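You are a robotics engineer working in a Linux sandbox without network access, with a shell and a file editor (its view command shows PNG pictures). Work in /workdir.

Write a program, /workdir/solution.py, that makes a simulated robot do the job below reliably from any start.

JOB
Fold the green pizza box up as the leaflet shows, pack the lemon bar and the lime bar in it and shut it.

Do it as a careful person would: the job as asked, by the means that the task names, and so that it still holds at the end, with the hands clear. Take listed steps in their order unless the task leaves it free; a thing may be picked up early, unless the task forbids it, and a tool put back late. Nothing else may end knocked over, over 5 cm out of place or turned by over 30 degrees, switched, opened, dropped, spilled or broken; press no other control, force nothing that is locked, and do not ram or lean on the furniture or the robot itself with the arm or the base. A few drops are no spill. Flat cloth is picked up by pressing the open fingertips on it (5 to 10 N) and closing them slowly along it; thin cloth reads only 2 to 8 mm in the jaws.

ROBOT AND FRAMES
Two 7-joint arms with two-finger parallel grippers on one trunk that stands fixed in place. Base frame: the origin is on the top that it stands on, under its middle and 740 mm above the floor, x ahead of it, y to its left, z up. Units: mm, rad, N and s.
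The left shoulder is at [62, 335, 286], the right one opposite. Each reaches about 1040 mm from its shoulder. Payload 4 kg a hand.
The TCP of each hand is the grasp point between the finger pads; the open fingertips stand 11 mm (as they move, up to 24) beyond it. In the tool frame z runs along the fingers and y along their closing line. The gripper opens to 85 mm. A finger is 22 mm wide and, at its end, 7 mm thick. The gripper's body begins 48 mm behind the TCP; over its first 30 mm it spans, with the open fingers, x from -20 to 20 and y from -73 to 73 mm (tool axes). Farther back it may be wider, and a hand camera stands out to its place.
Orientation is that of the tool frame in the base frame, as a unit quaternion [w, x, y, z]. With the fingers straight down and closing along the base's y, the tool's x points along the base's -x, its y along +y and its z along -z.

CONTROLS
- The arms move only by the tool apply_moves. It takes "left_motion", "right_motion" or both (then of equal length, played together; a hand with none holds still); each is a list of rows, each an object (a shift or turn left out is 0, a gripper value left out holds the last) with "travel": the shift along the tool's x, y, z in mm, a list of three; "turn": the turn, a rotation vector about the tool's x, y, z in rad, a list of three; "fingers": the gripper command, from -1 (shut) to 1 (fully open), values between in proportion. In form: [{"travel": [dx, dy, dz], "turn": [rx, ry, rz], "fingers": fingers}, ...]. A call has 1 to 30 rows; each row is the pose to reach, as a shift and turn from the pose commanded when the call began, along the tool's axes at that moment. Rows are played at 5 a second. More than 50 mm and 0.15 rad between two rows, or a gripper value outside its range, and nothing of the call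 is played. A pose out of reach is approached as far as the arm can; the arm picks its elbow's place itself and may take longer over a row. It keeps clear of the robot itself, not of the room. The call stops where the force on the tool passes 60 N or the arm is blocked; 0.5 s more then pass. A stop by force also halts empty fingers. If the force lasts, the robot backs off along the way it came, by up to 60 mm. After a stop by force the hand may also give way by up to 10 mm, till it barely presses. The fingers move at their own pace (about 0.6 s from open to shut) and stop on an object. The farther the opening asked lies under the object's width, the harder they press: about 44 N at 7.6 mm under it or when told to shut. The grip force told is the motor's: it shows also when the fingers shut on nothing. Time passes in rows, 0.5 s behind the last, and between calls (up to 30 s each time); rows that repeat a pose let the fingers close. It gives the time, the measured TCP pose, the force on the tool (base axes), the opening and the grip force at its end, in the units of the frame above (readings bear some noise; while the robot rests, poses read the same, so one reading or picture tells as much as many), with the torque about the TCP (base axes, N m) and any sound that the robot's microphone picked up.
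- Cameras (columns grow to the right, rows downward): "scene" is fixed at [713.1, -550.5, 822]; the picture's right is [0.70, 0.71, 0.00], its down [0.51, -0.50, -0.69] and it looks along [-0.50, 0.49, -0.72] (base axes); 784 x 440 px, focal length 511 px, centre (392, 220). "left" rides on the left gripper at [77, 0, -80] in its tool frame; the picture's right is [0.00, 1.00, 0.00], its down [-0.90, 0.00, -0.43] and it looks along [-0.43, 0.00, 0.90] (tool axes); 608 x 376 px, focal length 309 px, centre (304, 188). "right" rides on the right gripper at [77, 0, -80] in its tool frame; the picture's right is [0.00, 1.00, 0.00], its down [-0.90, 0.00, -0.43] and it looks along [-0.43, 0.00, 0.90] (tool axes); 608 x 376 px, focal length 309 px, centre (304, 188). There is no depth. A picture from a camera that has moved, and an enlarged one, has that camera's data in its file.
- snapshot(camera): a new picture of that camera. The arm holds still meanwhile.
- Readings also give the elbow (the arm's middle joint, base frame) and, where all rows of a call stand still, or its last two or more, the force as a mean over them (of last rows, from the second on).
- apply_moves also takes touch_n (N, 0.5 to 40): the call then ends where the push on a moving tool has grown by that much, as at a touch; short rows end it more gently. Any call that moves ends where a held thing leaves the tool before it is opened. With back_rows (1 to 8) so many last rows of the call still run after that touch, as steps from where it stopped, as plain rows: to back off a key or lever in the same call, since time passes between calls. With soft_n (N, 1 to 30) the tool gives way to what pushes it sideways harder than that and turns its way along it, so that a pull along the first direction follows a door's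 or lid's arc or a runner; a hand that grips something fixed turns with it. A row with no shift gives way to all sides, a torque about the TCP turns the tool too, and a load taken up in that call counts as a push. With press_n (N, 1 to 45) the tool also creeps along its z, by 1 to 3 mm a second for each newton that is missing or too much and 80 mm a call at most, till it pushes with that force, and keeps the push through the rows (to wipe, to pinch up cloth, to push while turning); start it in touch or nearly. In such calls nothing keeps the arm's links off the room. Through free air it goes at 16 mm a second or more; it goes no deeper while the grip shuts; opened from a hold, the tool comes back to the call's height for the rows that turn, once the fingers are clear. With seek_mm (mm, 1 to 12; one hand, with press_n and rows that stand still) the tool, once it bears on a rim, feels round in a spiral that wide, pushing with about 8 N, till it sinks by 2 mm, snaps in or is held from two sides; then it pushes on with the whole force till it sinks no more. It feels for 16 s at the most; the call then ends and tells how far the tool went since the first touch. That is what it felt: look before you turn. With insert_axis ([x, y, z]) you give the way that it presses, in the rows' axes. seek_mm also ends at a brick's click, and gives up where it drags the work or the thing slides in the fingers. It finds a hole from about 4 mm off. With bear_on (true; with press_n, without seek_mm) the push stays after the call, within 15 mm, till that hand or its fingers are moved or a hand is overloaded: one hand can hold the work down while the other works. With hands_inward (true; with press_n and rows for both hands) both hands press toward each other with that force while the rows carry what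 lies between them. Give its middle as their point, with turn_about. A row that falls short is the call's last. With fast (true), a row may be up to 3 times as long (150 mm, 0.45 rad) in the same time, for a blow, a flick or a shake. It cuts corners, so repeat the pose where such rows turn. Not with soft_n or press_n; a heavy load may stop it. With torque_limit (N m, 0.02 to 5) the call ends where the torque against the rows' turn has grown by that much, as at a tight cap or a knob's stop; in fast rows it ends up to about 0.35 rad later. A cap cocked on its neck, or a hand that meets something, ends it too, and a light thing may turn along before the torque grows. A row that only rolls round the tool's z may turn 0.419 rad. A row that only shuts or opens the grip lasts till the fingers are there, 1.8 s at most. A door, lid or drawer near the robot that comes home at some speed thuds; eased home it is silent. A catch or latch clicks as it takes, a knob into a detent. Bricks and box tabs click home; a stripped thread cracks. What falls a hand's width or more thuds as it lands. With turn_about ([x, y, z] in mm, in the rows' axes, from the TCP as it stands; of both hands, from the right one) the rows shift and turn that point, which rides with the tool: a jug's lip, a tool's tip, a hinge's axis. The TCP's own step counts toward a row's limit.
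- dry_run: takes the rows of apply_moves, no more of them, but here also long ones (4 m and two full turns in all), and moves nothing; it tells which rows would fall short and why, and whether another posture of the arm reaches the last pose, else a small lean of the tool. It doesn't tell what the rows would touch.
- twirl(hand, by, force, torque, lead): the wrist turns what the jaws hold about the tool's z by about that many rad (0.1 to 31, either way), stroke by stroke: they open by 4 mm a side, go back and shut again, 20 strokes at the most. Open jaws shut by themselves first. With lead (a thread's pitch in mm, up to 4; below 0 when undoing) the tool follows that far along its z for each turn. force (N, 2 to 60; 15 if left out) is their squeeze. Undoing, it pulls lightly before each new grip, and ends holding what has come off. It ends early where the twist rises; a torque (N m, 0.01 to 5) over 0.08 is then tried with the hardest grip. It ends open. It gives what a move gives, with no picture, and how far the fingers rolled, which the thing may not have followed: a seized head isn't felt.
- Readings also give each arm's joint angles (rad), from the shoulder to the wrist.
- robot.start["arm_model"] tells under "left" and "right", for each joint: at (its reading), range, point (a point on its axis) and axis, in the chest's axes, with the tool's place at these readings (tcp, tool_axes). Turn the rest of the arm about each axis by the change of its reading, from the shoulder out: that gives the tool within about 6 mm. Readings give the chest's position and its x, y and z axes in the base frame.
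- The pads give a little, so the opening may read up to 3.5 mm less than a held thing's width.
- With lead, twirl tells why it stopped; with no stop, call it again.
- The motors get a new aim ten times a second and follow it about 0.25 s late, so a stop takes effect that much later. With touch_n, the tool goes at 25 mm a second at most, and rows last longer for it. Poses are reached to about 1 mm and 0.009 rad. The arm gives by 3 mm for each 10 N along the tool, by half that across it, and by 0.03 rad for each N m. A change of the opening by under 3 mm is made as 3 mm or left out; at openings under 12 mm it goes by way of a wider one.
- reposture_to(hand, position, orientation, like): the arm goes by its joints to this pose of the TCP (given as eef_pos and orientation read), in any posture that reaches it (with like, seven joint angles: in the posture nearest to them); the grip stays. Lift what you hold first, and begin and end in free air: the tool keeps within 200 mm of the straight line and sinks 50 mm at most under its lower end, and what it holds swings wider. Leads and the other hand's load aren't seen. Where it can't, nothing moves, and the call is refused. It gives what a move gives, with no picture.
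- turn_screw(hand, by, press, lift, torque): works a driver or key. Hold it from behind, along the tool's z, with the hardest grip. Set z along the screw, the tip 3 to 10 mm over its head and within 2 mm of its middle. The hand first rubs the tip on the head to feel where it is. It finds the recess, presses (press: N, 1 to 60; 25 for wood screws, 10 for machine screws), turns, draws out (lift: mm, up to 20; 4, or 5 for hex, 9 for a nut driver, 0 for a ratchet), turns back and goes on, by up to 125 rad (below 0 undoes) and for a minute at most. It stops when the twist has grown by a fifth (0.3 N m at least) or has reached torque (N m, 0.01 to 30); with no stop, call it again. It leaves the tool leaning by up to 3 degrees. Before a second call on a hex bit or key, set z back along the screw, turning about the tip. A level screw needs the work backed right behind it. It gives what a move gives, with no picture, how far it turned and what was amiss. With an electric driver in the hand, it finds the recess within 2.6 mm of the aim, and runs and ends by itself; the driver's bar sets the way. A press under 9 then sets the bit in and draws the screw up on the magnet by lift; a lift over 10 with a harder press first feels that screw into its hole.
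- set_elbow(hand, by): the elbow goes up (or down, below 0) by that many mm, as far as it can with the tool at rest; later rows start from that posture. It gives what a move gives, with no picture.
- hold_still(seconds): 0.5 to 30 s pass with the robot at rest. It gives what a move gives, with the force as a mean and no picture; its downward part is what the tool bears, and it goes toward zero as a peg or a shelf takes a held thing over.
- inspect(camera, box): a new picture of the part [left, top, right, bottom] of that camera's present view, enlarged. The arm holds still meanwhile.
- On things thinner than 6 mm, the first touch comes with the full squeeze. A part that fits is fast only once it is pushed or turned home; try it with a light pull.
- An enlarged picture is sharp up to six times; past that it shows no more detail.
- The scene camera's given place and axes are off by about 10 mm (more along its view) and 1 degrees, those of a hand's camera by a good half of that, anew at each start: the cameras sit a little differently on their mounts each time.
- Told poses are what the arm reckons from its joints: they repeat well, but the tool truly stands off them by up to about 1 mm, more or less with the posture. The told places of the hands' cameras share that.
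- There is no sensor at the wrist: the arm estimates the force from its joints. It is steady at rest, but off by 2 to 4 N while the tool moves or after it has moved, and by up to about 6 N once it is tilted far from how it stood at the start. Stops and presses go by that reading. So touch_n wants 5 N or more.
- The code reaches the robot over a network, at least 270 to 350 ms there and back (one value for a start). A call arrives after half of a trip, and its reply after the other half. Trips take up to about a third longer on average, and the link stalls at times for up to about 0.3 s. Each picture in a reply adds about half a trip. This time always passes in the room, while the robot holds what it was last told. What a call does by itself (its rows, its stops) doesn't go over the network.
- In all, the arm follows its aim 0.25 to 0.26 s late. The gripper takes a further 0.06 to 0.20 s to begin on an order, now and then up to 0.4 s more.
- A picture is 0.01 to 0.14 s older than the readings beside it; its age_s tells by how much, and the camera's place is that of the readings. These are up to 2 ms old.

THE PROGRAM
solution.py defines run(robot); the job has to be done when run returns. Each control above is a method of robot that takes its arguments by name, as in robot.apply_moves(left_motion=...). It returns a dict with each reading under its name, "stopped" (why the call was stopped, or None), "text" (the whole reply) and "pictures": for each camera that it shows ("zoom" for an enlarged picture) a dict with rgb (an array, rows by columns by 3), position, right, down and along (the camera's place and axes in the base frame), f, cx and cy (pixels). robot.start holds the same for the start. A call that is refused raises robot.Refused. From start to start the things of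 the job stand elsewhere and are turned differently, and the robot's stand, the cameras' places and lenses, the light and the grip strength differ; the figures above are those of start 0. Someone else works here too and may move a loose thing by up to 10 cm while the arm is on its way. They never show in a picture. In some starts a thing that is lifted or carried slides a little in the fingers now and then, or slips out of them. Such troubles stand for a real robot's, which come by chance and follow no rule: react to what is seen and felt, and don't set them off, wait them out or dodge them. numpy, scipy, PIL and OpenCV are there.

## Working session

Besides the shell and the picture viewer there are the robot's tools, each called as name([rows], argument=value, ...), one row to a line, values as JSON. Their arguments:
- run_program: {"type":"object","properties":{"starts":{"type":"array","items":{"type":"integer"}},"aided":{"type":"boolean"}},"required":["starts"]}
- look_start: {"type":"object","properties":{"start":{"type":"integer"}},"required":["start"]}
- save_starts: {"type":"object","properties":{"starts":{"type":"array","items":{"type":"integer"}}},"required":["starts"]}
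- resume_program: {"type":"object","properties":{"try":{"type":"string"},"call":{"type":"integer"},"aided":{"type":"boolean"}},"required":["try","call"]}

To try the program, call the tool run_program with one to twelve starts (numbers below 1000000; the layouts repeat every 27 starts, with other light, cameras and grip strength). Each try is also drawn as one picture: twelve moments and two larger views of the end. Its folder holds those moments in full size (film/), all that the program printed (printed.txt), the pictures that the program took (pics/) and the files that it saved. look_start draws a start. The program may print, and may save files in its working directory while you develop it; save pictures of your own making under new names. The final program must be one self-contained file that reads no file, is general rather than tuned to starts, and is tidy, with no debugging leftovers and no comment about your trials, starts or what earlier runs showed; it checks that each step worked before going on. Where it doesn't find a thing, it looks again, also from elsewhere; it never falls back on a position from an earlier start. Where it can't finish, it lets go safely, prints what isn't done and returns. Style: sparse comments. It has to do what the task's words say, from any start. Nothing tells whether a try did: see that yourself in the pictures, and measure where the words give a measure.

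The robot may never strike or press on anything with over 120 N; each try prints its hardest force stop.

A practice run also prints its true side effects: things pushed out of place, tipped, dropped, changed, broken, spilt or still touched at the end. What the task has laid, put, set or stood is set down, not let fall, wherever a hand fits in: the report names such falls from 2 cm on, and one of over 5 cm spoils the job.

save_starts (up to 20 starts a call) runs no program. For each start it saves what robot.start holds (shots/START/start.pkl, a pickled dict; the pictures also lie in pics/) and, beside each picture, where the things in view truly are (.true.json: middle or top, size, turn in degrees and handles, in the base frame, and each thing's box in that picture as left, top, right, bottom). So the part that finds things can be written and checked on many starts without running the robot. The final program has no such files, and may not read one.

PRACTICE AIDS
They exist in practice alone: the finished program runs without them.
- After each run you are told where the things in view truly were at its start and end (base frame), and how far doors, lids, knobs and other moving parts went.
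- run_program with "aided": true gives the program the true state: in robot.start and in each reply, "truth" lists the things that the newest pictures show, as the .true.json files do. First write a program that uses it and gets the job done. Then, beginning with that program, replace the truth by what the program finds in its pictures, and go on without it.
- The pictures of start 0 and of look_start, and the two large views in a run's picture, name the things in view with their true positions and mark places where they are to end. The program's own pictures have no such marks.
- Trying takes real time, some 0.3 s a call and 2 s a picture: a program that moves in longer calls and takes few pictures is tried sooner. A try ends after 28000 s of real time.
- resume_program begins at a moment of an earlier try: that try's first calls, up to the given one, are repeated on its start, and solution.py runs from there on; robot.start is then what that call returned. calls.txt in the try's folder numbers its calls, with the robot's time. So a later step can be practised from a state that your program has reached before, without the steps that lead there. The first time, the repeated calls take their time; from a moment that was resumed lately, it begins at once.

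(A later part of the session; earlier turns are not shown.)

run_program(starts=[38,0,4,15,41], aided=true)

```text
start 38: the program ran to its end; ended at 554 s after 273 calls; force stops 0; side effects: none; picture: runs/063_start38/film.png
truly, at the start (base frame, mm): green pizza box middle [174.0, -176.0, 2.0], turned 171.0 degrees; lemon bar middle [134.0, 115.0, 10.0], turned 98.0 degrees; green pizza box inside top [174.0, -177.0, 3.0], turned 171.0 degrees; lime bar middle [159.0, 227.0, 10.0], turned -47.0 degrees; green pizza box left side middle [275.0, -191.0, 2.0], turned to -0.0 degrees (shut 90.0, open 0.0); green pizza box left back ear middle [258.0, -297.0, 2.0], turned to 0.0 degrees (shut 90.0, open 0.0); green pizza box left front ear middle [291.0, -85.0, 2.0], turned to -0.0 degrees (shut 90.0, open 0.0); green pizza box left lid wing middle [232.0, -400.0, 2.0], turned to 0.0 degrees (shut 90.0, open 0.0); green pizza box inner wall middle [199.0, -13.0, 2.0], turned to 0.0 degrees (shut 90.0, open 0.0); green pizza box back wall middle [158.0, -282.0, 2.0], turned to -0.0 degrees (shut 90.0, open 0.0)
truly, at the end (base frame, mm): green pizza box middle [269.0, -128.0, 2.0], turned 173.0 degrees; lemon bar middle [134.0, 115.0, 10.0], turned 98.0 degrees; green pizza box inside top [269.0, -130.0, 3.0], turned 173.0 degrees; lime bar middle [159.0, 227.0, 10.0], turned -47.0 degrees; green pizza box inner wall middle [281.0, -38.0, 64.0], turned to 33.8 degrees (shut 90.0, open 0.0); green pizza box wall top middle [284.0, -17.0, 45.0], turned to 55.6 degrees (shut 90.0, open 0.0); green pizza box right back ear middle [211.0, -202.0, 27.0], turned to 85.9 degrees (shut 90.0, open 0.0); green pizza box left front ear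 middle [326.0, -56.0, 27.0], turned to 89.0 degrees (shut 90.0, open 0.0); green pizza box right side middle [193.0, -118.0, 27.0], turned to 90.4 degrees (shut 90.0, open 0.0); green pizza box front wall middle [282.0, -32.0, 22.0], turned to 51.8 degrees (shut 90.0, open 0.0); green pizza box left back ear middle [306.0, -212.0, 27.0], turned to 90.6 degrees (shut 90.0, open 0.0); green pizza box right front ear middle [233.0, -45.0, 27.0], turned to 90.1 degrees (shut 90.0, open 0.0); green pizza box left side middle [345.0, -138.0, 27.0], turned to 90.2 degrees (shut 90.0, open 0.0); green pizza box back wall middle [255.0, -235.0, 2.0], turned to -0.0 degrees (shut 90.0, open 0.0); green pizza box lid middle [242.0, -336.0, 2.0], turned to 0.0 degrees (shut 90.0, open 0.0); green pizza box right lid wing middle [151.0, -327.0, 2.0], turned to 0.1 degrees (shut 90.0, open 0.0)
truly, parts that move: green pizza box left side turns from 90 (shut) to 0 (open) degrees: -0 at the start, -0 to 158.9 on the way, 90.2 at the end; green pizza box left back ear turns from 90 (shut) to 0 (open) degrees: 0 at the start, -72 to 159.4 on the way, 90.6 at the end; green pizza box left front ear turns from 90 (shut) to 0 (open) degrees: -0 at the start, -72.1 to 157.6 on the way, 89 at the end; green pizza box left lid wing turns from 90 (shut) to 0 (open) degrees: 0 at the start, 0 to 0.6 on the way, 0.6 at the end; green pizza box inner wall turns from 90 (shut) to 0 (open) degrees: 0 at the start, 0 to 63 on the way, 33.8 at the end; green pizza box back wall turns from 90 (shut) to 0 (open) degrees: -0 at the start, -2.7 to 0.4 on the way, -0 at the end; green pizza box right side turns from 90 (shut) to 0 (open) degrees: -0 at the start, -0.1 to 157.8 on the way, 90.4 at the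 end; green pizza box front wall turns from 90 (shut) to 0 (open) degrees: -0 at the start, -0.1 to 90.6 on the way, 51.8 at the end
Stopped: locking the front wall does not work
Not done: locking the front wall, folding up a wing, folding up a flap, raising the back wall, packing the bars, bringing the lid down, shutting the lid

start 0: the program ran to its end; ended at 473 s after 211 calls; force stops 2, the hardest at 60 N; side effects: none; picture: runs/063_start0/film.png
truly, at the start (base frame, mm): green pizza box middle [149.0, -112.0, 2.0], turned -168.0 degrees; lemon bar middle [288.0, 205.0, 10.0], turned -160.0 degrees; green pizza box inside top [150.0, -113.0, 3.0], turned -168.0 degrees; lime bar middle [45.0, 204.0, 10.0], turned -53.0 degrees; green pizza box left side middle [249.0, -91.0, 2.0], turned to -0.0 degrees (shut 90.0, open 0.0); green pizza box left back ear middle [271.0, -195.0, 2.0], turned to 0.0 degrees (shut 90.0, open 0.0); green pizza box left front ear middle [228.0, 14.0, 2.0], turned to -0.0 degrees (shut 90.0, open 0.0); green pizza box left lid wing middle [282.0, -301.0, 2.0], turned to 0.0 degrees (shut 90.0, open 0.0); green pizza box back wall middle [171.0, -217.0, 2.0], turned to -0.0 degrees (shut 90.0, open 0.0); green pizza box front wall middle [128.0, -6.0, 2.0], turned to -0.0 degrees (shut 90.0, open 0.0); green pizza box wall top middle [122.0, 22.0, 2.0], turned to -0.0 degrees (shut 90.0, open 0.0); green pizza box inner wall middle [116.0, 50.0, 2.0], turned to 0.0 degrees (shut 90.0, open 0.0); green pizza box lid middle [192.0, -317.0, 2.0], turned to 0.0 degrees (shut 90.0, open 0.0); green lolly mould middle [590.0, 784.0, 39.0], turned 0.0 degrees
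truly, at the end (base frame, mm): green pizza box middle [306.0, -58.0, 2.0], turned 177.0 degrees; lemon bar middle [279.0, 240.0, 10.0], turned -90.0 degrees; green pizza box inside top [306.0, -59.0, 3.0], turned 177.0 degrees; lime bar middle [45.0, 204.0, 10.0], turned -53.0 degrees; green pizza box left back ear middle [392.0, -164.0, 27.0], turned to -31.0 degrees (shut 90.0, open 0.0); green pizza box left front ear middle [357.0, 17.0, 27.0], turned to 92.9 degrees (shut 90.0, open 0.0); green pizza box wall top middle [312.0, 78.0, 2.0], turned to 0.3 degrees (shut 90.0, open 0.0); green pizza box front wall middle [311.0, 50.0, 2.0], turned to 0.1 degrees (shut 90.0, open 0.0); green pizza box left side middle [382.0, -61.0, 27.0], turned to 90.2 degrees (shut 90.0, open 0.0); green pizza box inner wall middle [314.0, 107.0, 2.0], turned to 0.0 degrees (shut 90.0, open 0.0); green pizza box right front ear middle [216.0, 49.0, 26.0], turned to -33.4 degrees (shut 90.0, open 0.0); green pizza box right side middle [228.0, -54.0, 27.0], turned to 85.5 degrees (shut 90.0, open 0.0); green pizza box back wall middle [301.0, -165.0, 2.0], turned to 0.0 degrees (shut 90.0, open 0.0); green pizza box left lid wing middle [388.0, -274.0, 2.0], turned to 0.0 degrees (shut 90.0, open 0.0); green pizza box right back ear middle [253.0, -134.0, 29.0], turned to 89.4 degrees (shut 90.0, open 0.0); green pizza box lid middle [297.0, -267.0, 2.0], turned to -0.0 degrees (shut 90.0, open 0.0)
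truly, parts that move: green pizza box left side turns from 90 (shut) to 0 (open) degrees: -0 at the start, -0.1 to 154.9 on the way, 90.2 at the end; green pizza box left back ear turns from 90 (shut) to 0 (open) degrees: 0 at the start, -59.1 to 1.3 on the way, -31 at the end; green pizza box left front ear turns from 90 (shut) to 0 (open) degrees: -0 at the start, -54.8 to 162.1 on the way, 92.9 at the end; green pizza box left lid wing turns from 90 (shut) to 0 (open) degrees: 0 at the start, 0 to 0 on the way, 0 at the end; green pizza box back wall turns from 90 (shut) to 0 (open) degrees: -0 at the start, -0.6 to 0.4 on the way, 0 at the end; green pizza box front wall turns from 90 (shut) to 0 (open) degrees: -0 at the start, -0 to 0.9 on the way, 0.1 at the end; green pizza box wall top turns from 90 (shut) to 0 (open) degrees: -0 at the start, -0 to 0.4 on the way, 0.3 at the end; green pizza box inner wall turns from 90 (shut) to 0 (open) degrees: 0 at the start, 0 to 0 on the way, 0 at the end
Stopped: turning an ear in does not work
Not done: turning an ear in, lifting the front wall, creasing the front wall, locking the front wall, folding up a wing, folding up a flap, raising the back wall, packing the bars, bringing the lid down, shutting the lid

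start 4: the program ran to its end; ended at 520 s after 237 calls; force stops 0; side effects: none; picture: runs/063_start4/film.png
truly, at the start (base frame, mm): green pizza box middle [160.0, -157.0, 2.0], turned -169.0 degrees; lemon bar middle [208.0, 263.0, 10.0], turned 161.0 degrees; green pizza box inside top [160.0, -159.0, 3.0], turned -169.0 degrees; lime bar middle [152.0, 138.0, 10.0], turned -118.0 degrees; green pizza box left back ear middle [280.0, -243.0, 2.0], turned to 0.0 degrees (shut 90.0, open 0.0); green pizza box left lid wing middle [290.0, -349.0, 2.0], turned to 0.0 degrees (shut 90.0, open 0.0); green pizza box left side middle [260.0, -138.0, 2.0], turned to -0.0 degrees (shut 90.0, open 0.0); green pizza box left front ear middle [240.0, -33.0, 2.0], turned to -0.0 degrees (shut 90.0, open 0.0); green pizza box lid middle [199.0, -363.0, 2.0], turned to 0.0 degrees (shut 90.0, open 0.0); green pizza box back wall middle [180.0, -263.0, 2.0], turned to -0.0 degrees (shut 90.0, open 0.0); green pizza box lid flap middle [218.0, -458.0, 2.0], turned to 0.0 degrees (shut 90.0, open 0.0); green pizza box inner wall middle [129.0, 4.0, 2.0], turned to 0.0 degrees (shut 90.0, open 0.0); green pizza box wall top middle [134.0, -24.0, 2.0], turned to -0.0 degrees (shut 90.0, open 0.0); green pizza box front wall middle [140.0, -52.0, 2.0], turned to -0.0 degrees (shut 90.0, open 0.0); green pizza box right lid wing middle [110.0, -383.0, 2.0], turned to 0.0 degrees (shut 90.0, open 0.0)
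truly, at the end (base frame, mm): green pizza box middle [257.0, -150.0, 2.0], turned 168.0 degrees; lemon bar middle [208.0, 263.0, 10.0], turned 161.0 degrees; green pizza box inside top [257.0, -152.0, 3.0], turned 168.0 degrees; lime bar middle [152.0, 138.0, 10.0], turned -118.0 degrees; green pizza box inner wall middle [277.0, -61.0, 63.0], turned to 35.8 degrees (shut 90.0, open 0.0); green pizza box right back ear middle [194.0, -219.0, 27.0], turned to 85.5 degrees (shut 90.0, open 0.0); green pizza box wall top middle [281.0, -41.0, 45.0], turned to 56.1 degrees (shut 90.0, open 0.0); green pizza box right side middle [183.0, -134.0, 27.0], turned to 90.5 degrees (shut 90.0, open 0.0); green pizza box left front ear middle [320.0, -83.0, 27.0], turned to 87.4 degrees (shut 90.0, open 0.0); green pizza box left back ear middle [287.0, -238.0, 27.0], turned to 87.7 degrees (shut 90.0, open 0.0); green pizza box front wall middle [278.0, -55.0, 22.0], turned to 51.5 degrees (shut 90.0, open 0.0); green pizza box back wall middle [235.0, -255.0, 2.0], turned to 0.1 degrees (shut 90.0, open 0.0); green pizza box right front ear middle [228.0, -64.0, 27.0], turned to 89.5 degrees (shut 90.0, open 0.0); green pizza box left side middle [332.0, -167.0, 27.0], turned to 90.1 degrees (shut 90.0, open 0.0); green pizza box lid middle [213.0, -355.0, 2.0], turned to -0.1 degrees (shut 90.0, open 0.0); green pizza box right lid wing middle [123.0, -339.0, 2.0], turned to 0.5 degrees (shut 90.0, open 0.0)
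truly, parts that move: green pizza box left back ear turns from 90 (shut) to 0 (open) degrees: 0 at the start, -68.8 to 154.9 on the way, 87.7 at the end; green pizza box left lid wing turns from 90 (shut) to 0 (open) degrees: 0 at the start, 0 to 0.4 on the way, 0.4 at the end; green pizza box left side turns from 90 (shut) to 0 (open) degrees: -0 at the start, -0.1 to 157.9 on the way, 90.1 at the end; green pizza box left front ear turns from 90 (shut) to 0 (open) degrees: -0 at the start, -68.9 to 153.1 on the way, 87.4 at the end; green pizza box lid turns from 90 (shut) to 0 (open) degrees: 0 at the start, -0.4 to 1.9 on the way, -0.1 at the end; green pizza box back wall turns from 90 (shut) to 0 (open) degrees: -0 at the start, -2.4 to 0.4 on the way, 0.1 at the end; green pizza box lid flap turns from 90 (shut) to 0 (open) degrees: 0 at the start, 0 to 0.1 on the way, 0.1 at the end; green pizza box inner wall turns from 90 (shut) to 0 (open) degrees: 0 at the start, 0 to 63.8 on the way, 35.8 at the end
Stopped: a pose was out of reach
Not done: locking the front wall, folding up a wing, folding up a flap, raising the back wall, packing the bars, bringing the lid down, shutting the lid

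start 15: the program ran to its end; ended at 95 s after 35 calls; force stops 1, the hardest at 60 N; side effects: none; picture: runs/063_start15/film.png
truly, at the start (base frame, mm): green pizza box middle [217.0, 118.0, 2.0], turned 17.0 degrees; lemon bar middle [22.0, -172.0, 10.0], turned -178.0 degrees; lime bar middle [317.0, -205.0, 10.0], turned 129.0 degrees; leaflet middle [467.0, 216.0, 133.0], turned -87.0 degrees; green pizza box right side middle [315.0, 148.0, 2.0], turned to -0.0 degrees (shut 90.0, open 0.0); green pizza box right front ear middle [346.0, 45.0, 2.0], turned to -0.0 degrees (shut 90.0, open 0.0); green pizza box front wall middle [248.0, 15.0, 2.0], turned to -0.0 degrees (shut 90.0, open 0.0); loaf tin middle [495.0, -280.0, 35.0], turned -84.0 degrees; green pizza box wall top middle [256.0, -12.0, 2.0], turned to -0.0 degrees (shut 90.0, open 0.0); green pizza box inner wall middle [264.0, -39.0, 2.0], turned to 0.0 degrees (shut 90.0, open 0.0); green pizza box right lid wing middle [243.0, 348.0, 2.0], turned to 0.0 degrees (shut 90.0, open 0.0); green pizza box left side middle [119.0, 89.0, 2.0], turned to -0.0 degrees (shut 90.0, open 0.0); green pizza box lid middle [156.0, 318.0, 2.0], turned to 0.0 degrees (shut 90.0, open 0.0)
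truly, at the end (base frame, mm): green pizza box middle [227.0, 119.0, 2.0], turned 14.0 degrees; lemon bar middle [22.0, -172.0, 10.0], turned -178.0 degrees; green pizza box inside top [227.0, 121.0, 3.0], turned 14.0 degrees; lime bar middle [317.0, -205.0, 10.0], turned 129.0 degrees; green pizza box right side middle [326.0, 144.0, 2.0], turned to 0.4 degrees (shut 90.0, open 0.0); green pizza box left side middle [128.0, 95.0, 2.0], turned to 1.0 degrees (shut 90.0, open 0.0); green pizza box left back ear middle [102.0, 198.0, 2.0], turned to 0.3 degrees (shut 90.0, open 0.0); green pizza box front wall middle [253.0, 15.0, 2.0], turned to 0.3 degrees (shut 90.0, open 0.0); green pizza box back wall middle [201.0, 223.0, 2.0], turned to 0.2 degrees (shut 90.0, open 0.0); green pizza box right front ear middle [352.0, 40.0, 2.0], turned to 0.4 degrees (shut 90.0, open 0.0); green pizza box right back ear middle [300.0, 248.0, 2.0], turned to 0.4 degrees (shut 90.0, open 0.0); green pizza box wall top middle [260.0, -13.0, 2.0], turned to -0.0 degrees (shut 90.0, open 0.0); leaflet middle [467.0, 216.0, 133.0], turned -87.0 degrees; green pizza box left front ear middle [154.0, -10.0, 2.0], turned to 0.2 degrees (shut 90.0, open 0.0); green pizza box inner wall middle [267.0, -41.0, 2.0], turned to -0.0 degrees (shut 90.0, open 0.0); green pizza box left lid wing middle [87.0, 303.0, 2.0], turned to -0.0 degrees (shut 90.0, open 0.0)
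truly, parts that move: green pizza box right side turns from 90 (shut) to 0 (open) degrees: -0 at the start, -0 to 0.4 on the way, 0.4 at the end; green pizza box right front ear turns from 90 (shut) to 0 (open) degrees: -0 at the start, -0 to 0.4 on the way, 0.4 at the end; green pizza box front wall turns from 90 (shut) to 0 (open) degrees: -0 at the start, -0 to 0.3 on the way, 0.3 at the end; green pizza box wall top turns from 90 (shut) to 0 (open) degrees: -0 at the start, -0 to -0 on the way, -0 at the end; green pizza box inner wall turns from 90 (shut) to 0 (open) degrees: 0 at the start, 0 to 0 on the way, -0 at the end; green pizza box right lid wing turns from 90 (shut) to 0 (open) degrees: 0 at the start, 0 to 0 on the way, 0 at the end; green pizza box left side turns from 90 (shut) to 0 (open) degrees: -0 at the start, -0 to 1 on the way, 1 at the end; green pizza box lid turns from 90 (shut) to 0 (open) degrees: 0 at the start, -0.2 to 0 on the way, -0.2 at the end
Stopped: the hands can't get at the box for folding up a side
Not done: folding up a side, turning an ear in, lifting the front wall, creasing the front wall, locking the front wall, folding up a wing, folding up a flap, raising the back wall, packing the bars, bringing the lid down, shutting the lid

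start 41: the program ran to its end; ended at 557 s after 283 calls; force stops 1, the hardest at 60 N; side effects: none; picture: runs/063_start41/film.png
truly, at the start (base frame, mm): green pizza box middle [182.0, -98.0, 2.0], turned -151.0 degrees; lemon bar middle [169.0, 279.0, 10.0], turned -168.0 degrees; green pizza box inside top [183.0, -99.0, 3.0], turned -151.0 degrees; lime bar middle [235.0, 110.0, 10.0], turned -108.0 degrees; green pizza box left lid wing middle [365.0, -239.0, 2.0], turned to 0.0 degrees (shut 90.0, open 0.0); green pizza box left back ear middle [323.0, -142.0, 2.0], turned to 0.0 degrees (shut 90.0, open 0.0); green pizza box lid middle [283.0, -281.0, 2.0], turned to -0.0 degrees (shut 90.0, open 0.0); green pizza box lid flap middle [330.0, -366.0, 2.0], turned to 0.0 degrees (shut 90.0, open 0.0); green pizza box back wall middle [234.0, -192.0, 2.0], turned to -0.0 degrees (shut 90.0, open 0.0); green pizza box left side middle [271.0, -48.0, 2.0], turned to -0.0 degrees (shut 90.0, open 0.0); green pizza box left front ear middle [219.0, 46.0, 2.0], turned to -0.0 degrees (shut 90.0, open 0.0); green pizza box right lid wing middle [205.0, -328.0, 2.0], turned to 0.0 degrees (shut 90.0, open 0.0); green pizza box right back ear middle [144.0, -241.0, 2.0], turned to 0.0 degrees (shut 90.0, open 0.0); green pizza box inner wall middle [102.0, 46.0, 2.0], turned to -0.0 degrees (shut 90.0, open 0.0); green pizza box wall top middle [116.0, 21.0, 2.0], turned to -0.0 degrees (shut 90.0, open 0.0); green pizza box front wall middle [130.0, -4.0, 2.0], turned to -0.0 degrees (shut 90.0, open 0.0)
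truly, at the end (base frame, mm): green pizza box middle [269.0, -119.0, 2.0], turned -177.0 degrees; lemon bar middle [169.0, 279.0, 10.0], turned -168.0 degrees; green pizza box inside top [269.0, -120.0, 3.0], turned -177.0 degrees; lime bar middle [280.0, 181.0, 10.0], turned 0.0 degrees; green pizza box inner wall middle [264.0, -30.0, 59.0], turned to 44.6 degrees (shut 90.0, open 0.0); green pizza box wall top middle [263.0, -7.0, 45.0], turned to 57.0 degrees (shut 90.0, open 0.0); green pizza box left front ear middle [311.0, -38.0, 26.0], turned to 89.3 degrees (shut 90.0, open 0.0); green pizza box right front ear middle [218.0, -43.0, 26.0], turned to 89.3 degrees (shut 90.0, open 0.0); green pizza box front wall middle [264.0, -21.0, 22.0], turned to 51.7 degrees (shut 90.0, open 0.0); green pizza box right side middle [193.0, -123.0, 27.0], turned to 91.2 degrees (shut 90.0, open 0.0); green pizza box left side middle [345.0, -114.0, 27.0], turned to 91.2 degrees (shut 90.0, open 0.0); green pizza box left back ear middle [321.0, -193.0, 26.0], turned to 91.4 degrees (shut 90.0, open 0.0); green pizza box right back ear middle [226.0, -199.0, 26.0], turned to 90.5 degrees (shut 90.0, open 0.0); green pizza box back wall middle [275.0, -226.0, 2.0], turned to 0.0 degrees (shut 90.0, open 0.0); green pizza box lid middle [281.0, -328.0, 2.0], turned to -0.0 degrees (shut 90.0, open 0.0); green pizza box right lid wing middle [189.0, -336.0, 2.0], turned to 0.5 degrees (shut 90.0, open 0.0)
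truly, parts that move: green pizza box left lid wing turns from 90 (shut) to 0 (open) degrees: 0 at the start, 0 to 0.6 on the way, 0.5 at the end; green pizza box left back ear turns from 90 (shut) to 0 (open) degrees: 0 at the start, -65.7 to 160.6 on the way, 91.4 at the end; green pizza box lid turns from 90 (shut) to 0 (open) degrees: -0 at the start, -1.2 to 2.3 on the way, -0 at the end; green pizza box lid flap turns from 90 (shut) to 0 (open) degrees: 0 at the start, 0 to 0.1 on the way, 0.1 at the end; green pizza box back wall turns from 90 (shut) to 0 (open) degrees: -0 at the start, -2.9 to 0.5 on the way, 0 at the end; green pizza box left side turns from 90 (shut) to 0 (open) degrees: -0 at the start, -0 to 157 on the way, 91.2 at the end; green pizza box left front ear turns from 90 (shut) to 0 (open) degrees: -0 at the start, -65.8 to 160.6 on the way, 89.3 at the end; green pizza box right lid wing turns from 90 (shut) to 0 (open) degrees: 0 at the start, 0 to 0.5 on the way, 0.5 at the end
Stopped: locking the front wall does not work
Not done: locking the front wall, folding up a wing, folding up a flap, raising the back wall, packing the bars, bringing the lid down, shutting the lid
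```

```bash
cd /workdir; tail -qn1 runs/063_*/log.txt; cat > lg.sh <<'E'
#!/bin/bash
# lg.sh RUN from-pattern nlines
d=$(ls -d runs/$1 | tail -1)
if [ -z "$2" ]; then grep -v '^  #' $d/log.txt | cut -c1-170; else grep -m1 -A${3:-20} -E "$2" $d/log.txt | cut -c1-${4:-230}; fi
E
chmod +x lg.sh; ./lg.sh 063_start38 | head -40; ./lg.sh 063_start38 'DO Crease' 36
```

```text
END real 574s
END real 165s
END real 626s
END real 598s
END real 692s
DO Fold s- try0 box(175 -175 171) right:(-144 -54 25) h180 l(0 -10) left:(44 0 27) h0 l(0 0)
SEE Fold s- s-=8 e--=0 e-+=0
DO Fold s- try1 box(165 -178 175) right:(-144 -4 25) h180 l(0 -10) left:(44 -57 28) h0 l(0 -18)
SEE Fold s- s-=92 e--=-39 e-+=-39
DRAG left (-76 0 43) h90 l(0 0) (164 -180 175)->(255 -132 180) n10
DO Fold s+ try0 box(255 -133 180) left:(144 -50 24) h0 l(0 0) right:(-44 4 28) h180 l(0 10)
SEE Fold s+ s+=5 e+-=0 e++=0
DO Fold s+ try1 box(262 -131 179) left:(144 -50 24) h0 l(0 0) right:(-44 4 28) h180 l(0 10)
SEE Fold s+ s+=91 e+-=-36 e++=-36
DO Ear e-- try0 box(263 -131 178) right:(-121 -84 42) h135 l(0 0) left:(47 0 29) h0 l(12 0)
SEE Ear e-- e--=90
DO Ear e++ try0 box(255 -143 176) left:(120 80 43) h-0 l(0 -12) right:(-47 0 29) h180 l(-12 0)
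SEE Ear e++ e++=6
DRAG left (-76 0 43) h90 l(0 0) (291 -110 166)->(255 -88 168) n5
DO Ear e-+ try0 box(255 -87 168) right:(-120 85 42) h0 l(0 0) left:(0 -125 27) h45 l(0 0)
SEE Ear e-+ e-+=91
DO Ear e+- try0 box(255 -87 168) left:(121 -84 42) h-135 l(0 0) right:(-47 0 29) h180 l(-12 0)
SEE Ear e+- e+-=79
DO Ear e+- try1 box(268 -113 173) left:(121 -84 42) h45 l(0 0) right:(-47 0 29) h180 l(-12 0)
SEE Ear e+- e+-=94
DO Ear e++ try1 box(268 -112 173) left:(125 80 44) h135 l(8 -8) right:(-47 0 29) h180 l(-12 0)
SEE Ear e++ e++=87
DO LiftFront try0 box(268 -112 173) left:(91 -174 24) h0 l(0 0) right:(0 -10 27) h0 l(0 0)
SEE LiftFront front=19
DO Crease try0 box(269 -111 173) left:(-20 -208 39) h90 l(0 0) right:(-34 170 28) h90 l(-10 0)
SEE Crease front=51 rim=56 inner=34
DO Roll try0 box(270 -110 173) left:(-35 -140 74) h180 l(0 -30) right:(30 53 28) h-0 l(0 -12)
LETGO olution.py", line 635, in play     raise Trouble("a pose was out of reach") <run_path>.Trouble: a pose was out of reach 
SEE Roll front=51 rim=56 inner=34
DO Roll try1 box(270 -115 173) left:(-35 -140 74) h180 l(0 -30) right:(30 53 28) h-0 l(0 -12)
LETGO olution.py", line 635, in play     raise Trouble("a pose was out of reach") <run_path>.Trouble: a pose was out of reach 
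SEE Roll front=52 rim=56 inner=34
DO Roll try2 box(269 -116 173) left:(-35 -140 74) h180 l(0 -30) right:(30 53 28) h-0 l(0 -12)
LETGO olution.py", line 635, in play     raise Trouble("a pose was out of reach") <run_path>.Trouble: a pose was out of reach 
SEE Roll front=52 rim=56 inner=34
DO Roll try3 box(269 -121 173) left:(-35 -140 74) h180 l(0 -30) right:(30 53 28) h-0 l(0 -12)
LETGO olution.py", line 635, in play     raise Trouble("a pose was out of reach") <run_path>.Trouble: a pose was out of reach 
SEE Roll front=52 rim=56 inner=34
DO Roll try4 box(269 -128 173) left:(-35 -140 74) h180 l(0 -30) right:(30 53 28) h-0 l(0 -12)
TROUBLE locking the front wall does not work
DO Crease try0 box(269 -111 173) left:(-20 -208 39) h90 l(0 0) right:(-34 170 28) h90 l(-10 0)
  #204 442s apply |l*30 p(314 93 143) w0/20 F(0 1 -1) |r*30 p(291 -253 142) w0/20 F(-2 -1 1) 
  #205 444s apply |l*6 p(314 93 143) w0/20 F(0 0 -1) |r*6 p(283 -284 144) w0/20 F(0 0 1) 
  #208 448s apply |l F(0 0 -1) |r*7 p(282 -284 26) w0/20 F(-2 -1 16) 
  #209 449s apply |l F(0 0 -1) |r*5 p(282 -284 26) w0/15 F(-3 -2 35) 
  #210 451s apply |l*4 p(314 93 39) w0/20 F(-1 0 1) |r F(-3 -1 35) 
  #211 455s apply |l*16 p(300 -20 105) w0/16 F(1 3 1) |r F(-3 -1 35)  T: inner=5 front=86 rim=6 box(270 -111 173)
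  #212 459s apply |l*16 p(295 -71 78) w0/15 F(-1 3 5) |r F(-3 -2 36)  T: e--=92 inner=8 front=91 rim=83
  #213 462s apply |l*9 p(296 -62 52) w0/16 F(-2 -6 4) |r F(-3 -2 35)  T: e--=91 inner=59 rim=98 e+-=92
  #214 463s apply |l*3 p(297 -58 52) w0/15 F(-4 -16 6) |r F(-3 1 34)  T: e--=90 inner=62 back=-3 front=89 e+-=90 lid=2 box(270 -110 173)
  #215 466s hold_ |l F(-4 -16 6) |r F(-2 2 34) 
  #216 468s apply |l*5 p(293 -81 70) w0/16 F(-1 1 1) |r F(-3 2 33)  T: inner=42 back=-0 front=76 rim=74 lid=0
  #217 469s apply |l*4 p(293 -81 145) w0/21 F(0 1 1) |r*4 p(283 -284 134) w0/20 F(-1 0 0)  T: inner=34 front=51 rim=56
SEE Crease front=51 rim=56 inner=34
DO Roll try0 box(270 -110 173) left:(-35 -140 74) h180 l(0 -30) right:(30 53 28) h-0 l(0 -12)
  #220 477s apply |l*30 p(323 25 144) w50/0 F(-1 2 0) |r*30 p(252 -175 142) w0/20 F(0 1 1) 
  #221 479s apply |l*6 p(323 25 144) w50/0 F(-1 2 0) |r*6 p(234 -159 144) w0/21 F(0 0 1) 
  #224 482s apply |l F(-1 2 0) |r*7 p(234 -159 26) w0/20 F(0 -1 14) 
  #225 484s apply |l F(-1 2 0) |r*5 p(234 -159 26) w0/15 F(-1 -1 34) 
  #226 486s apply |l*3 p(321 25 73) w50/0 F(-1 0 -1) |r F(-1 -1 34) 
  #227 488s apply |l*7 p(313 -36 70) w45/1 F(1 1 -1) |r F(-1 -1 34)  T: front=82
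  #228 491s apply |l*9 p(313 -42 60) w20/6 F(0 5 4) |r F(-1 -2 34) left hand out of reach, approached as far as the arm can: row 7 (row 7: the arm would meet the other arm; short by 5.0 mm and 0.052 rad) T: e--=90 inner=53 front=9
LETGO olution.py", line 635, in play     raise Trouble("a pose was out of reach") <run_path>.Trouble: a pose was out of reach 
  #229 493s apply |l*3 p(313 -42 61) w32/1 F(-1 0 3) |r F(-1 -1 34)  T: inner=45 front=86 rim=84 e+-=90
  #230 494s apply |l*4 p(313 -43 142) w32/0 F(-1 1 1) |r*4 p(234 -159 133) w0/20 F(-1 0 1)  T: inner=34 front=51 rim=56 box(270 -115 173)
  #231 496s apply |l*1 p(312 -42 173) w32/0 F(-1 1 1) |r*1 p(233 -160 162) w0/20 F(-1 -1 -1) 
SEE Roll front=51 rim=56 inner=34
DO Roll try1 box(270 -115 173) left:(-35 -140 74) h180 l(0 -30) right:(30 53 28) h-0 l(0 -12)
  #234 498s apply |l*4 p(323 19 144) w50/0 F(1 1 -1) |r*4 p(234 -164 144) w0/20 F(-1 -1 2) 
  #237 502s apply |l F(1 1 0) |r*7 p(234 -165 26) w0/20 F(1 -2 14) 
  #238 503s apply |l F(1 1 0) |r*5 p(234 -165 26) w0/15 F(0 -2 34) 
  #239 505s apply |l*3 p(322 21 74) w50/0 F(0 0 0) |r F(0 -3 34) 
  #240 507s apply |l*7 p(313 -40 71) w44/1 F(2 2 3) |r F(0 -2 34)  T: front=81
  #241 510s apply |l*9 p(314 -44 61) w16/2 F(-3 6 4) |r F(0 -2 34) left hand out of reach, approached as far as the arm can: row 7 (row 7: the arm would meet the other arm; short by 6.0 mm and 0.052 rad) T: inner=58 front=90 rim=9
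LETGO olution.py", line 635, in play     raise Trouble("a pose was out of reach") <run_path>.Trouble: a pose was out of reach 
  #242 512s apply |l*3 p(314 -47 62) w32/1 F(-2 1 2) |r F(0 -2 34)  T: inner=44 front=85 rim=83
  #243 514s apply |l*4 p(313 -46 142) w32/0 F(0 1 0) |r*4 p(235 -165 134) w0/20 F(0 1 1)  T: inner=34 front=52 rim=56 box(269 -116 173)
```

```bash
cd /workdir; ./lg.sh 063_start38 'DO Fold s- try0' 17;  ./lg.sh 063_start38 'DO Fold s\+ try0' 15; ./lg.sh 063_start38 'DO Ear e\+\+ try0' 12
```

```text
DO Fold s- try0 box(175 -175 171) right:(-144 -54 25) h180 l(0 -10) left:(44 0 27) h0 l(0 0)
  #15 61s apply |l*30 p(210 -64 188) w0/20 F(-1 1 2) |r F(-2 0 2) 
  #16 63s apply |l*7 p(131 -169 144) w0/20 F(-1 0 0) |r F(-1 0 2) 
  #17 67s apply |l F(-2 0 1) |r*11 p(325 -144 144) w0/20 F(-1 0 1) 
  #18 70s set_e |l F(-2 0 1) |r F(0 -1 1) left hand out of reach, approached as far as the arm can: row 1
  #21 73s apply |l*7 p(131 -170 27) w0/15 F(-2 4 12) |r F(-1 -1 1) 
  #22 75s apply |l*5 p(131 -170 26) w0/15 F(-3 14 39) |r F(0 -1 1) 
  #23 77s apply |l F(-3 14 39) |r*7 p(245 -133 27) w0/20 F(-2 2 10) 
  #24 80s apply |l F(-3 14 39) |r*7 p(324 -144 34) w0/20 F(-1 -1 -1) 
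  #25 82s apply |l F(-3 13 39) |r*3 p(314 -143 27) w0/21 F(2 0 4) 
  #26 83s apply |l F(-3 13 39) |r*1 p(309 -142 27) w0/20 F(1 0 5) 
  #27 84s apply |l F(-3 13 39) |r*1 p(303 -141 27) w0/20 F(2 0 6)  T: box(174 -177 171)
  #28 86s apply |l F(-3 13 39) |r*8 p(323 -144 24) w0/20 F(0 -2 1) 
  #29 93s apply |l F(-10 6 37) |r*29 p(232 -130 37) w0/20 F(0 1 2)  T: s-=8 box(164 -179 175)
  #30 98s hold_ |l F(-10 6 36) |r F(0 1 2) 
  #31 100s apply |l F(-9 6 36) |r*6 p(314 -144 66) w0/20 F(-1 1 1) 
  #32 102s apply |l*4 p(130 -170 123) w0/21 F(-1 2 0) |r*4 p(314 -144 144) w0/20 F(0 0 0)  T: box(165 -178 175)
SEE Fold s- s-=8 e--=0 e-+=0
DO Fold s+ try0 box(255 -133 180) left:(144 -50 24) h0 l(0 0) right:(-44 4 28) h180 l(0 10)
  #61 154s apply |l*12 p(111 -83 144) w0/20 F(-1 0 0) |r F(-3 0 0) 
  #62 157s apply |l F(-1 0 0) |r*9 p(299 -138 143) w0/20 F(0 -1 2) 
  #65 160s apply |l F(-1 0 0) |r*7 p(300 -137 26) w0/20 F(-2 -2 13) 
  #66 162s apply |l F(-1 0 0) |r*5 p(300 -137 26) w0/15 F(-5 -4 39) 
  #67 164s apply |l*7 p(192 -83 27) w0/15 F(0 4 11) |r F(-5 -4 39)  T: box(256 -133 180)
  #68 166s apply |l*7 p(111 -83 33) w0/21 F(-2 1 0) |r F(-5 -4 39) 
  #69 168s apply |l*3 p(121 -83 27) w0/15 F(-3 2 7) |r F(-5 -4 39) 
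  #70 168s apply |l*1 p(126 -84 27) w0/15 F(-6 2 7) |r F(-5 -4 39) 
  #71 170s apply |l*1 p(132 -84 27) w0/15 F(-6 2 6) |r F(-5 -4 39) 
  #72 172s apply |l*8 p(111 -83 24) w0/20 F(-2 1 1) |r F(-5 -4 39) 
  #73 178s apply |l*29 p(204 -83 36) w0/20 F(-1 1 0) |r F(8 -8 36)  T: s+=5 box(266 -131 178)
  #74 184s hold_ |l F(-1 1 0) |r F(7 -7 36)  T: box(265 -131 178)
  #75 186s apply |l*6 p(122 -84 66) w0/20 F(0 1 1) |r F(7 -7 36) 
  #76 188s apply |l*4 p(121 -83 144) w0/20 F(-1 2 0) |r*4 p(300 -137 129) w0/20 F(-1 0 0)  T: box(262 -131 179)
SEE Fold s+ s+=5 e+-=0 e++=0
DO Ear e++ try0 box(255 -143 176) left:(120 80 43) h-0 l(0 -12) right:(-47 0 29) h180 l(-12 0)
  #108 249s apply |l*6 p(129 -215 143) w0/20 F(-1 1 0) |r*6 p(302 -146 144) w0/20 F(1 -1 3) 
  #111 252s apply |l F(-1 1 0) |r*7 p(302 -147 28) w0/15 F(-2 -1 19) 
  #112 254s apply |l F(-1 1 0) |r*5 p(302 -147 28) w0/15 F(-3 -1 21) 
  #113 256s apply |l*5 p(130 -214 43) w0/20 F(-1 2 0) |r F(-3 -1 21) 
  #114 260s apply |l*21 p(197 -191 46) w0/20 F(-8 -8 -1) |r F(3 8 18)  T: s+=94 e++=35 box(293 -107 164)
  #115 264s hold_ |l F(-8 -7 -1) |r F(2 8 21)  T: box(293 -106 164)
  #116 266s apply |l*5 p(188 -248 43) w0/21 F(1 0 0) |r F(7 3 19)  T: s+=92 e++=6 box(294 -109 166)
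  #117 268s apply |l*8 p(145 -175 59) w0/20 F(-2 2 0) |r F(6 3 20)  T: box(293 -109 166)
  #118 270s apply |l*6 p(146 -175 58) w0/20 F(-1 1 -1) |r F(6 3 20) 
  #119 272s apply |l*4 p(146 -175 145) w0/20 F(-1 1 0) |r*4 p(302 -146 136) w0/20 F(0 -2 2)  T: box(291 -110 166)
SEE Ear e++ e++=6
DRAG left (-76 0 43) h90 l(0 0) (291 -110 166)->(255 -88 168) n5
```

```bash
cd /workdir; for r in 38 0 4 41; do echo "== $r"; grep -A12 'DO Ear' runs/063_start$r/log.txt | grep -E 'DO Ear|\*(1[89]|2[0-9]) .*T:|SEE' | sed -E 's/ +#[0-9]+ [0-9]+s apply//; s/ p\([^)]*\)//g; s/ w0\/[0-9]+//g; s/DO Ear //; s/SEE Ear/ =>/' | tr '\n' ' ' | sed 's/=> e.. \(e..=[-0-9]*\) /=> \1\n/g' | cut -c1-220; done
```

```text
== 38
e-- try0 box(263 -131 178) right:(-121 -84 42) h135 l(0 0) left:(47 0 29) h0 l(12 0)  |l F(-6 -3 19) |r*20 F(-1 1 2)  T: s-=80 e--=158 rim=1 box(254 -146 177)  => e--=90
e++ try0 box(255 -143 176) left:(120 80 43) h-0 l(0 -12) right:(-47 0 29) h180 l(-12 0)  |l*21 F(-8 -8 -1) |r F(3 8 18)  T: s+=94 e++=35 box(293 -107 164)  => e++=6
e-+ try0 box(255 -87 168) right:(-120 85 42) h0 l(0 0) left:(0 -125 27) h45 l(0 0)  |l F(-4 3 19) |r*19 F(-2 -2 0)  T: s-=86 e-+=159  => e-+=91
e+- try0 box(255 -87 168) left:(121 -84 42) h-135 l(0 0) right:(-47 0 29) h180 l(-12 0)  |l*20 F(1 4 1) |r F(2 -8 20)  T: s+=80 e+-=139 box(269 -114 173)  => e+-=79
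e+- try1 box(268 -113 173) left:(121 -84 42) h45 l(0 0) right:(-47 0 29) h180 l(-12 0)  => e+-=94
e++ try1 box(268 -112 173) left:(125 80 44) h135 l(8 -8) right:(-47 0 29) h180 l(-12 0)  => e++=87
== 0
e-- try0 box(299 -70 182) left:(-121 -83 42) h90 l(0 0) right:(47 0 29) h0 l(12 0)  |l*19 F(0 2 1) |r F(1 -3 20)  T: s-=81 e--=162 box(299 -69 182)  => e--=93
e++ try0 box(298 -69 182) left:(123 83 43) h45 l(8 -8) right:(-47 0 29) h180 l(-12 0)  |l*19 F(0 1 0) |r F(4 6 20)  T: e++=155 s+=82 box(308 -55 177)  => e++=89
e-+ try0 box(306 -58 177) right:(-121 83 42) h90 l(0 0) left:(0 -125 27) h45 l(0 0) e-+ try0 box(306 -58 177) right:(-121 83 42) h90 l(0 0) left:(0 -125 27) h45 l(0 0)  => e-+=-31
e-+ try1 box(306 -58 177) right:(-121 83 42) h90 l(0 0) left:(0 -125 27) h45 l(0 0)  => e-+=-31
e-+ try2 box(306 -58 177) right:(-121 83 42) h90 l(0 0) left:(0 -125 27) h45 l(0 0)  => e-+=-31
e-+ try3 box(306 -58 177) right:(-121 83 42) h90 l(0 0) left:(0 -125 27) h45 l(0 0)  => e-+=-31
e-+ try4 box(306 -58 177) right:(-121 83 42) h90 l(0 0) left:(0 -125 27) h45 l(0 0) 
== 4
e++ try0 box(258 -132 178) left:(121 78 44) h90 l(0 -12) right:(-47 0 29) h180 l(-12 0)  |l*22 F(-4 -7 2) |r F(6 8 17)  T: e++=52 box(291 -93 167)  => e++=22
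e-- try0 box(255 -110 168) right:(-121 -84 42) h135 l(0 0) left:(47 0 29) h0 l(12 0)  |l F(-6 -4 20) |r*20 F(-1 4 0)  T: s-=82 e--=153 rim=1 box(243 -124 166)  => e--=87
e+- try0 box(245 -122 166) left:(121 -84 42) h-135 l(0 0) right:(-47 0 29) h180 l(-12 0)  |l*20 F(3 1 2) |r F(2 -7 20)  T: s+=72 e+-=166 box(257 -143 168)  => e+-=96
e-+ try0 box(256 -141 168) right:(-126 83 43) h90 l(-12 0) left:(0 -45 27) h45 l(0 0)  |l F(-1 4 19) |r*20 F(-2 -1 0)  T: e-+=155 s-=78  => e-+=88
e++ try1 box(256 -142 168) left:(125 80 44) h135 l(8 -8) right:(-47 0 29) h180 l(-12 0)  => e++=86
== 41
e+- try0 box(260 -108 178) left:(120 -85 42) h180 l(0 0) right:(-4 49 29) h135 l(-8 8)  |l*19 F(4 0 0) |r F(1 -1 20)  T: s+=86 e+-=158 box(261 -109 178)  => e+-=91
e-- try0 box(261 -109 178) right:(-121 -84 42) h135 l(0 0) left:(47 0 29) h0 l(12 0)  |l F(-4 1 20) |r*20 F(0 0 -1)  T: s-=83 e--=161 box(257 -115 178)  => e--=92
e-+ try0 box(258 -114 178) right:(-121 83 42) h90 l(0 0) left:(0 -125 27) h0 l(0 0)  |l F(-1 4 19) |r*21 F(0 -1 0)  T: e-+=161 s-=82  => e-+=92
e++ try0 box(256 -114 178) left:(121 78 44) h90 l(0 -12) right:(-47 0 29) h180 l(-12 0)  |l*22 F(4 -1 -1) |r F(-1 -2 21)  T: e++=159 s+=81 box(257 -114 178)  => e++=91
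```

```bash
cd /workdir; ./lg.sh 063_start0 'DO Ear e-\+ try0' 12 250; ./lg.sh 063_start15 'DO Fold' 22 260; grep -A16 -m1 'DO Roll' runs/063_start41/log.txt | grep -E 'DO|reach|stop' | cut -c1-250;  grep -A16 -m1 'DO Roll' runs/063_start4/log.txt | grep -E 'DO|reach|stop' | cut -c1-250; grep -h 'stopped' runs/063_*/log.txt | cut -c1-250 | head -8
```

```text
DO Ear e-+ try0 box(306 -58 177) right:(-121 83 42) h90 l(0 0) left:(0 -125 27) h45 l(0 0)
CARRY lemon right 5 (288 205 -70)->(280 240 0)
  #159 400s apply |l*27 p(230 521 329) w0/35 F(0 -1 1) |r F(-1 1 1) 
  #160 404s apply |l*15 p(456 160 330) w0/35 F(0 0 0) |r*15 p(288 205 142) w66/0 F(0 0 1) 
  #163 407s apply |l F(0 0 0) |r*3 p(289 206 64) w66/0 F(0 0 1) 
  #164 408s apply |l F(0 0 0) |r*3 p(288 205 29) w66/0 F(0 2 0) 
  #165 410s apply |l F(0 0 0) |r*3 p(289 206 31) w42/4 F(1 1 3) 
  #166 412s apply |l F(0 0 0) |r*2 p(288 205 47) w42/3 F(0 0 1) 
  #167 414s apply |l F(0 0 0) |r*10 p(281 241 48) w42/2 F(1 0 0)  T: lemon(281 241 0)(0, 27.0)
  #168 416s apply |l F(0 0 0) |r*1 p(280 239 37) w42/4 F(0 0 0)  T: lemon(279 239 0)(0, 15.0)
  #169 417s apply |l F(0 0 0) |r*2 p(280 240 30) w42/4 F(0 0 3) 
  #170 418s apply |l F(0 0 1) |r*3 p(280 240 28) w54/0 F(0 1 2) 
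  #171 420s apply |l F(0 0 0) |r*4 p(280 240 144) w54/0 F(0 0 0) 
DO Fold s- try0 box(217 116 17) right:(-144 50 24) h180 l(0 0) left:(44 -7 28) h180 l(0 -18)
  #15 59s apply |l F(0 1 1) |r*30 p(165 27 192) w0/20 F(-1 2 -3) 
  #16 61s apply |l F(0 1 1) |r*8 p(65 124 144) w0/21 F(-1 1 -1) 
  #17 68s apply |l*30 p(259 172 171) w0/21 F(1 0 -1) |r F(-1 1 -1) 
  #18 70s apply |l*4 p(262 121 144) w0/20 F(1 1 0) |r F(-1 1 -1) 
  #19 72s set_e |l F(0 1 1) |r F(-1 0 -1) right hand out of reach, approached as far as the arm can: row 1
  #20 75s set_e |l F(1 0 1) |r F(-1 0 -1) left hand out of reach, approached as far as the arm can: row 1
  #23 78s apply |l*7 p(261 124 26) w0/21 F(-1 1 12) |r F(-1 0 -1) 
  #24 79s apply |l*5 p(261 124 26) w0/21 F(-2 3 39) |r F(-1 0 -1) 
  #25 82s apply |l F(-2 3 39) |r*7 p(142 148 26) w0/16 F(0 -1 6) 
  #26 84s apply |l F(-2 3 39) |r*7 p(64 125 33) w0/21 F(-1 0 -1) 
  #27 85s apply |l F(-2 3 39) |r*3 p(75 128 26) w0/16 F(-2 -1 4) 
  #28 86s apply |l F(-2 3 39) |r*1 p(81 130 26) w0/16 F(-1 0 3) 
  #29 87s apply |l F(-2 3 39) |r*1 p(86 132 26) w0/16 F(-2 1 3) 
  #30 90s apply |l F(-2 3 39) |r*8 p(65 125 24) w0/21 F(-2 1 -2) 
  #31 91s apply |l F(1 1 5) |r*29 p(77 132 24) w0/22 F(0 2 -3) stopped in row 6 (left hand): the force on the tool passed its limit at 60 N (the readings are from after the stop); the commanded pose is now the mea T: s-=1 box(227 119 14)
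LETGO on the tool passed its limit at 60 N (the readings are from after the stop); the commanded pose is now the measured one 
  #32 93s apply |l*4 p(266 124 144) w0/0 F(0 0 1) |r*4 p(77 132 144) w0/21 F(0 0 -1) 
  #33 94s apply |l*1 p(266 124 174) w0/0 F(1 0 0) |r*1 p(77 133 175) w0/21 F(-1 0 -1) 
SEE Fold s- s-=1 e--=0 e-+=0
TROUBLE the hands can't get at the box for folding up a side
LETGO NoneType: None 
END real 165s
DO Roll try0 box(258 -113 178) left:(-35 -140 74) h180 l(0 -30) right:(30 53 28) h-0 l(0 -12)
DO Roll try0 box(257 -141 168) left:(-35 -140 74) h180 l(0 -30) right:(30 53 28) h-0 l(0 -12)
  #217 490s apply |l*9 p(306 -77 61) w26/3 F(1 1 3) |r F(1 0 35) left hand out of reach, approached as far as the arm can: row 6 (row 6: the arm would meet the other arm; short by 3.0 mm and 0.052 rad) T: inner=48 rim=86 front=89
LETGO olution.py", line 635, in play     raise Trouble("a pose was out of reach") <run_path>.Trouble: a pose was out of reach 
DO Roll try1 box(256 -149 168) left:(-35 -140 74) h180 l(0 -30) right:(26 54 28) h-45 l(-8 -8)
  #27 93s apply |l F(1 0 6) |r*28 p(292 -129 25) w0/35 F(1 0 0) stopped in row 4 (left hand): the force on the tool passed its limit at 60 N (the readings are from after the stop); the commanded pose is now the mea T: box(144 -113 191)
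  #44 124s apply |l*28 p(266 -30 26) w0/0 F(0 1 -1) |r F(0 2 2) stopped in row 5 (right hand): the force on the tool passed its limit at 60 N (the readings are from after the stop); the commanded pose is now the me T: e-+=1 box(134 -118 193)
  #31 91s apply |l F(1 1 5) |r*29 p(77 132 24) w0/22 F(0 2 -3) stopped in row 6 (left hand): the force on the tool passed its limit at 60 N (the readings are from after the stop); the commanded pose is now the mea T: s-=1 box(227 119 14)
  #43 109s apply |l F(2 1 3) |r*29 p(325 -77 26) w0/33 F(0 0 1) stopped in row 4 (left hand): the force on the tool passed its limit at 60 N (the readings are from after the stop); the commanded pose is now the mea T: s-=1 box(177 -102 209)
```

```bash
cd /workdir; grep -A8 -m1 'DO Ear e-+ try1' runs/063_start0/log.txt | cut -c1-300; grep -A22 -m1 'DO Roll' runs/063_start41/log.txt | tail -19| cut -c1-200
```

```text
DO Ear e-+ try1 box(306 -58 177) right:(-121 83 42) h90 l(0 0) left:(0 -125 27) h45 l(0 0)
  #185 446s apply |l*1 p(313 67 144) w0/35 F(1 -1 2) |r*1 p(423 -148 142) w0/36 F(0 0 2) 
  #186 447s set_e |l F(1 0 1) |r F(0 1 0) left hand out of reach, approached as far as the arm can: row 1
  #189 450s apply |l*7 p(315 66 90) w0/35 F(0 0 1) |r F(0 1 0) left hand out of reach, approached as far as the arm can: row 3 (row 3: joint 1 at its end (1 is at the shoulder); short by 28.0 mm and 0.017 rad)
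LETGO olution.py", line 635, in play     raise Trouble("a pose was out of reach") <run_path>.Trouble: a pose was out of reach 
  #190 451s apply |l*2 p(314 67 144) w0/35 F(0 0 0) |r F(0 1 0) 
  #191 452s apply |l*1 p(314 67 174) w0/36 F(1 0 0) |r*1 p(423 -148 174) w0/35 F(-1 2 0) 
SEE Ear e-+ e-+=-31
DO Ear e-+ try2 box(306 -58 177) right:(-121 83 42) h90 l(0 0) left:(0 -125 27) h45 l(0 0)
  #200 424s apply |l F(3 0 -1) |r*5 p(225 -165 26) w0/31 F(-1 -1 35) 
  #201 426s apply |l*3 p(298 26 75) w51/0 F(0 2 -2) |r F(-1 -1 35) 
  #202 428s apply |l*7 p(295 -35 70) w45/1 F(2 2 -2) |r F(-1 -1 35)  T: front=82
  #203 431s apply |l*9 p(295 -40 55) w18/9 F(1 -1 15) |r F(-1 -1 35)  T: inner=60 rim=97 front=90
  #204 432s apply |l*4 p(295 -38 55) w17/32 F(-1 2 20) |r F(-1 -1 35)  T: inner=62 front=89
  #205 434s apply |l F(-1 2 19) |r*4 p(226 -165 133) w0/32 F(0 0 -1) 
  #206 437s apply |l F(-1 2 19) |r*7 p(199 -34 151) w0/33 F(1 0 0) 
  #207 438s apply |l F(-1 2 20) |r*2 p(198 -33 102) w0/33 F(1 -1 1) 
  #208 440s apply |l F(0 2 21) |r*3 p(198 -34 79) w0/33 F(1 -1 5) 
  #209 441s apply |l F(-1 1 19) |r*2 p(198 -34 79) w0/31 F(0 -4 19) 
  #210 442s apply |l F(0 2 20) |r*2 p(199 -34 79) w0/31 F(-1 -6 30) 
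  #211 443s apply |l F(0 2 19) |r*1 p(199 -34 79) w0/31 F(-1 -6 38)  T: box(258 -113 177)
  #212 444s apply |l F(0 2 19) |r*1 p(199 -34 79) w0/31 F(-1 -7 46) 
  #213 447s apply |l*6 p(295 -37 44) w33/1 F(2 -2 0) |r F(2 1 42)  T: back=-3 inner=57 rim=97 box(258 -112 177)
  #214 449s apply |l*3 p(296 -36 145) w32/0 F(0 0 -2) |r*3 p(198 -33 144) w0/33 F(2 0 0)  T: lid=0 back=-0 inner=36 rim=57 front=51 box(264 -113 180)
SEE Roll front=51 rim=57 inner=36
DO Roll try1 box(264 -113 180) left:(-35 -140 74) h180 l(0 -30) right:(30 53 28) h-0 l(0 -12)
  #217 452s apply |l*4 p(298 27 144) w50/0 F(2 1 -2) |r*4 p(234 -166 145) w0/33 F(1 0 0) 
  #218 454s set_e |l F(2 0 0) |r F(1 0 0) left hand out of reach, approached as far as the arm can: row 1
```

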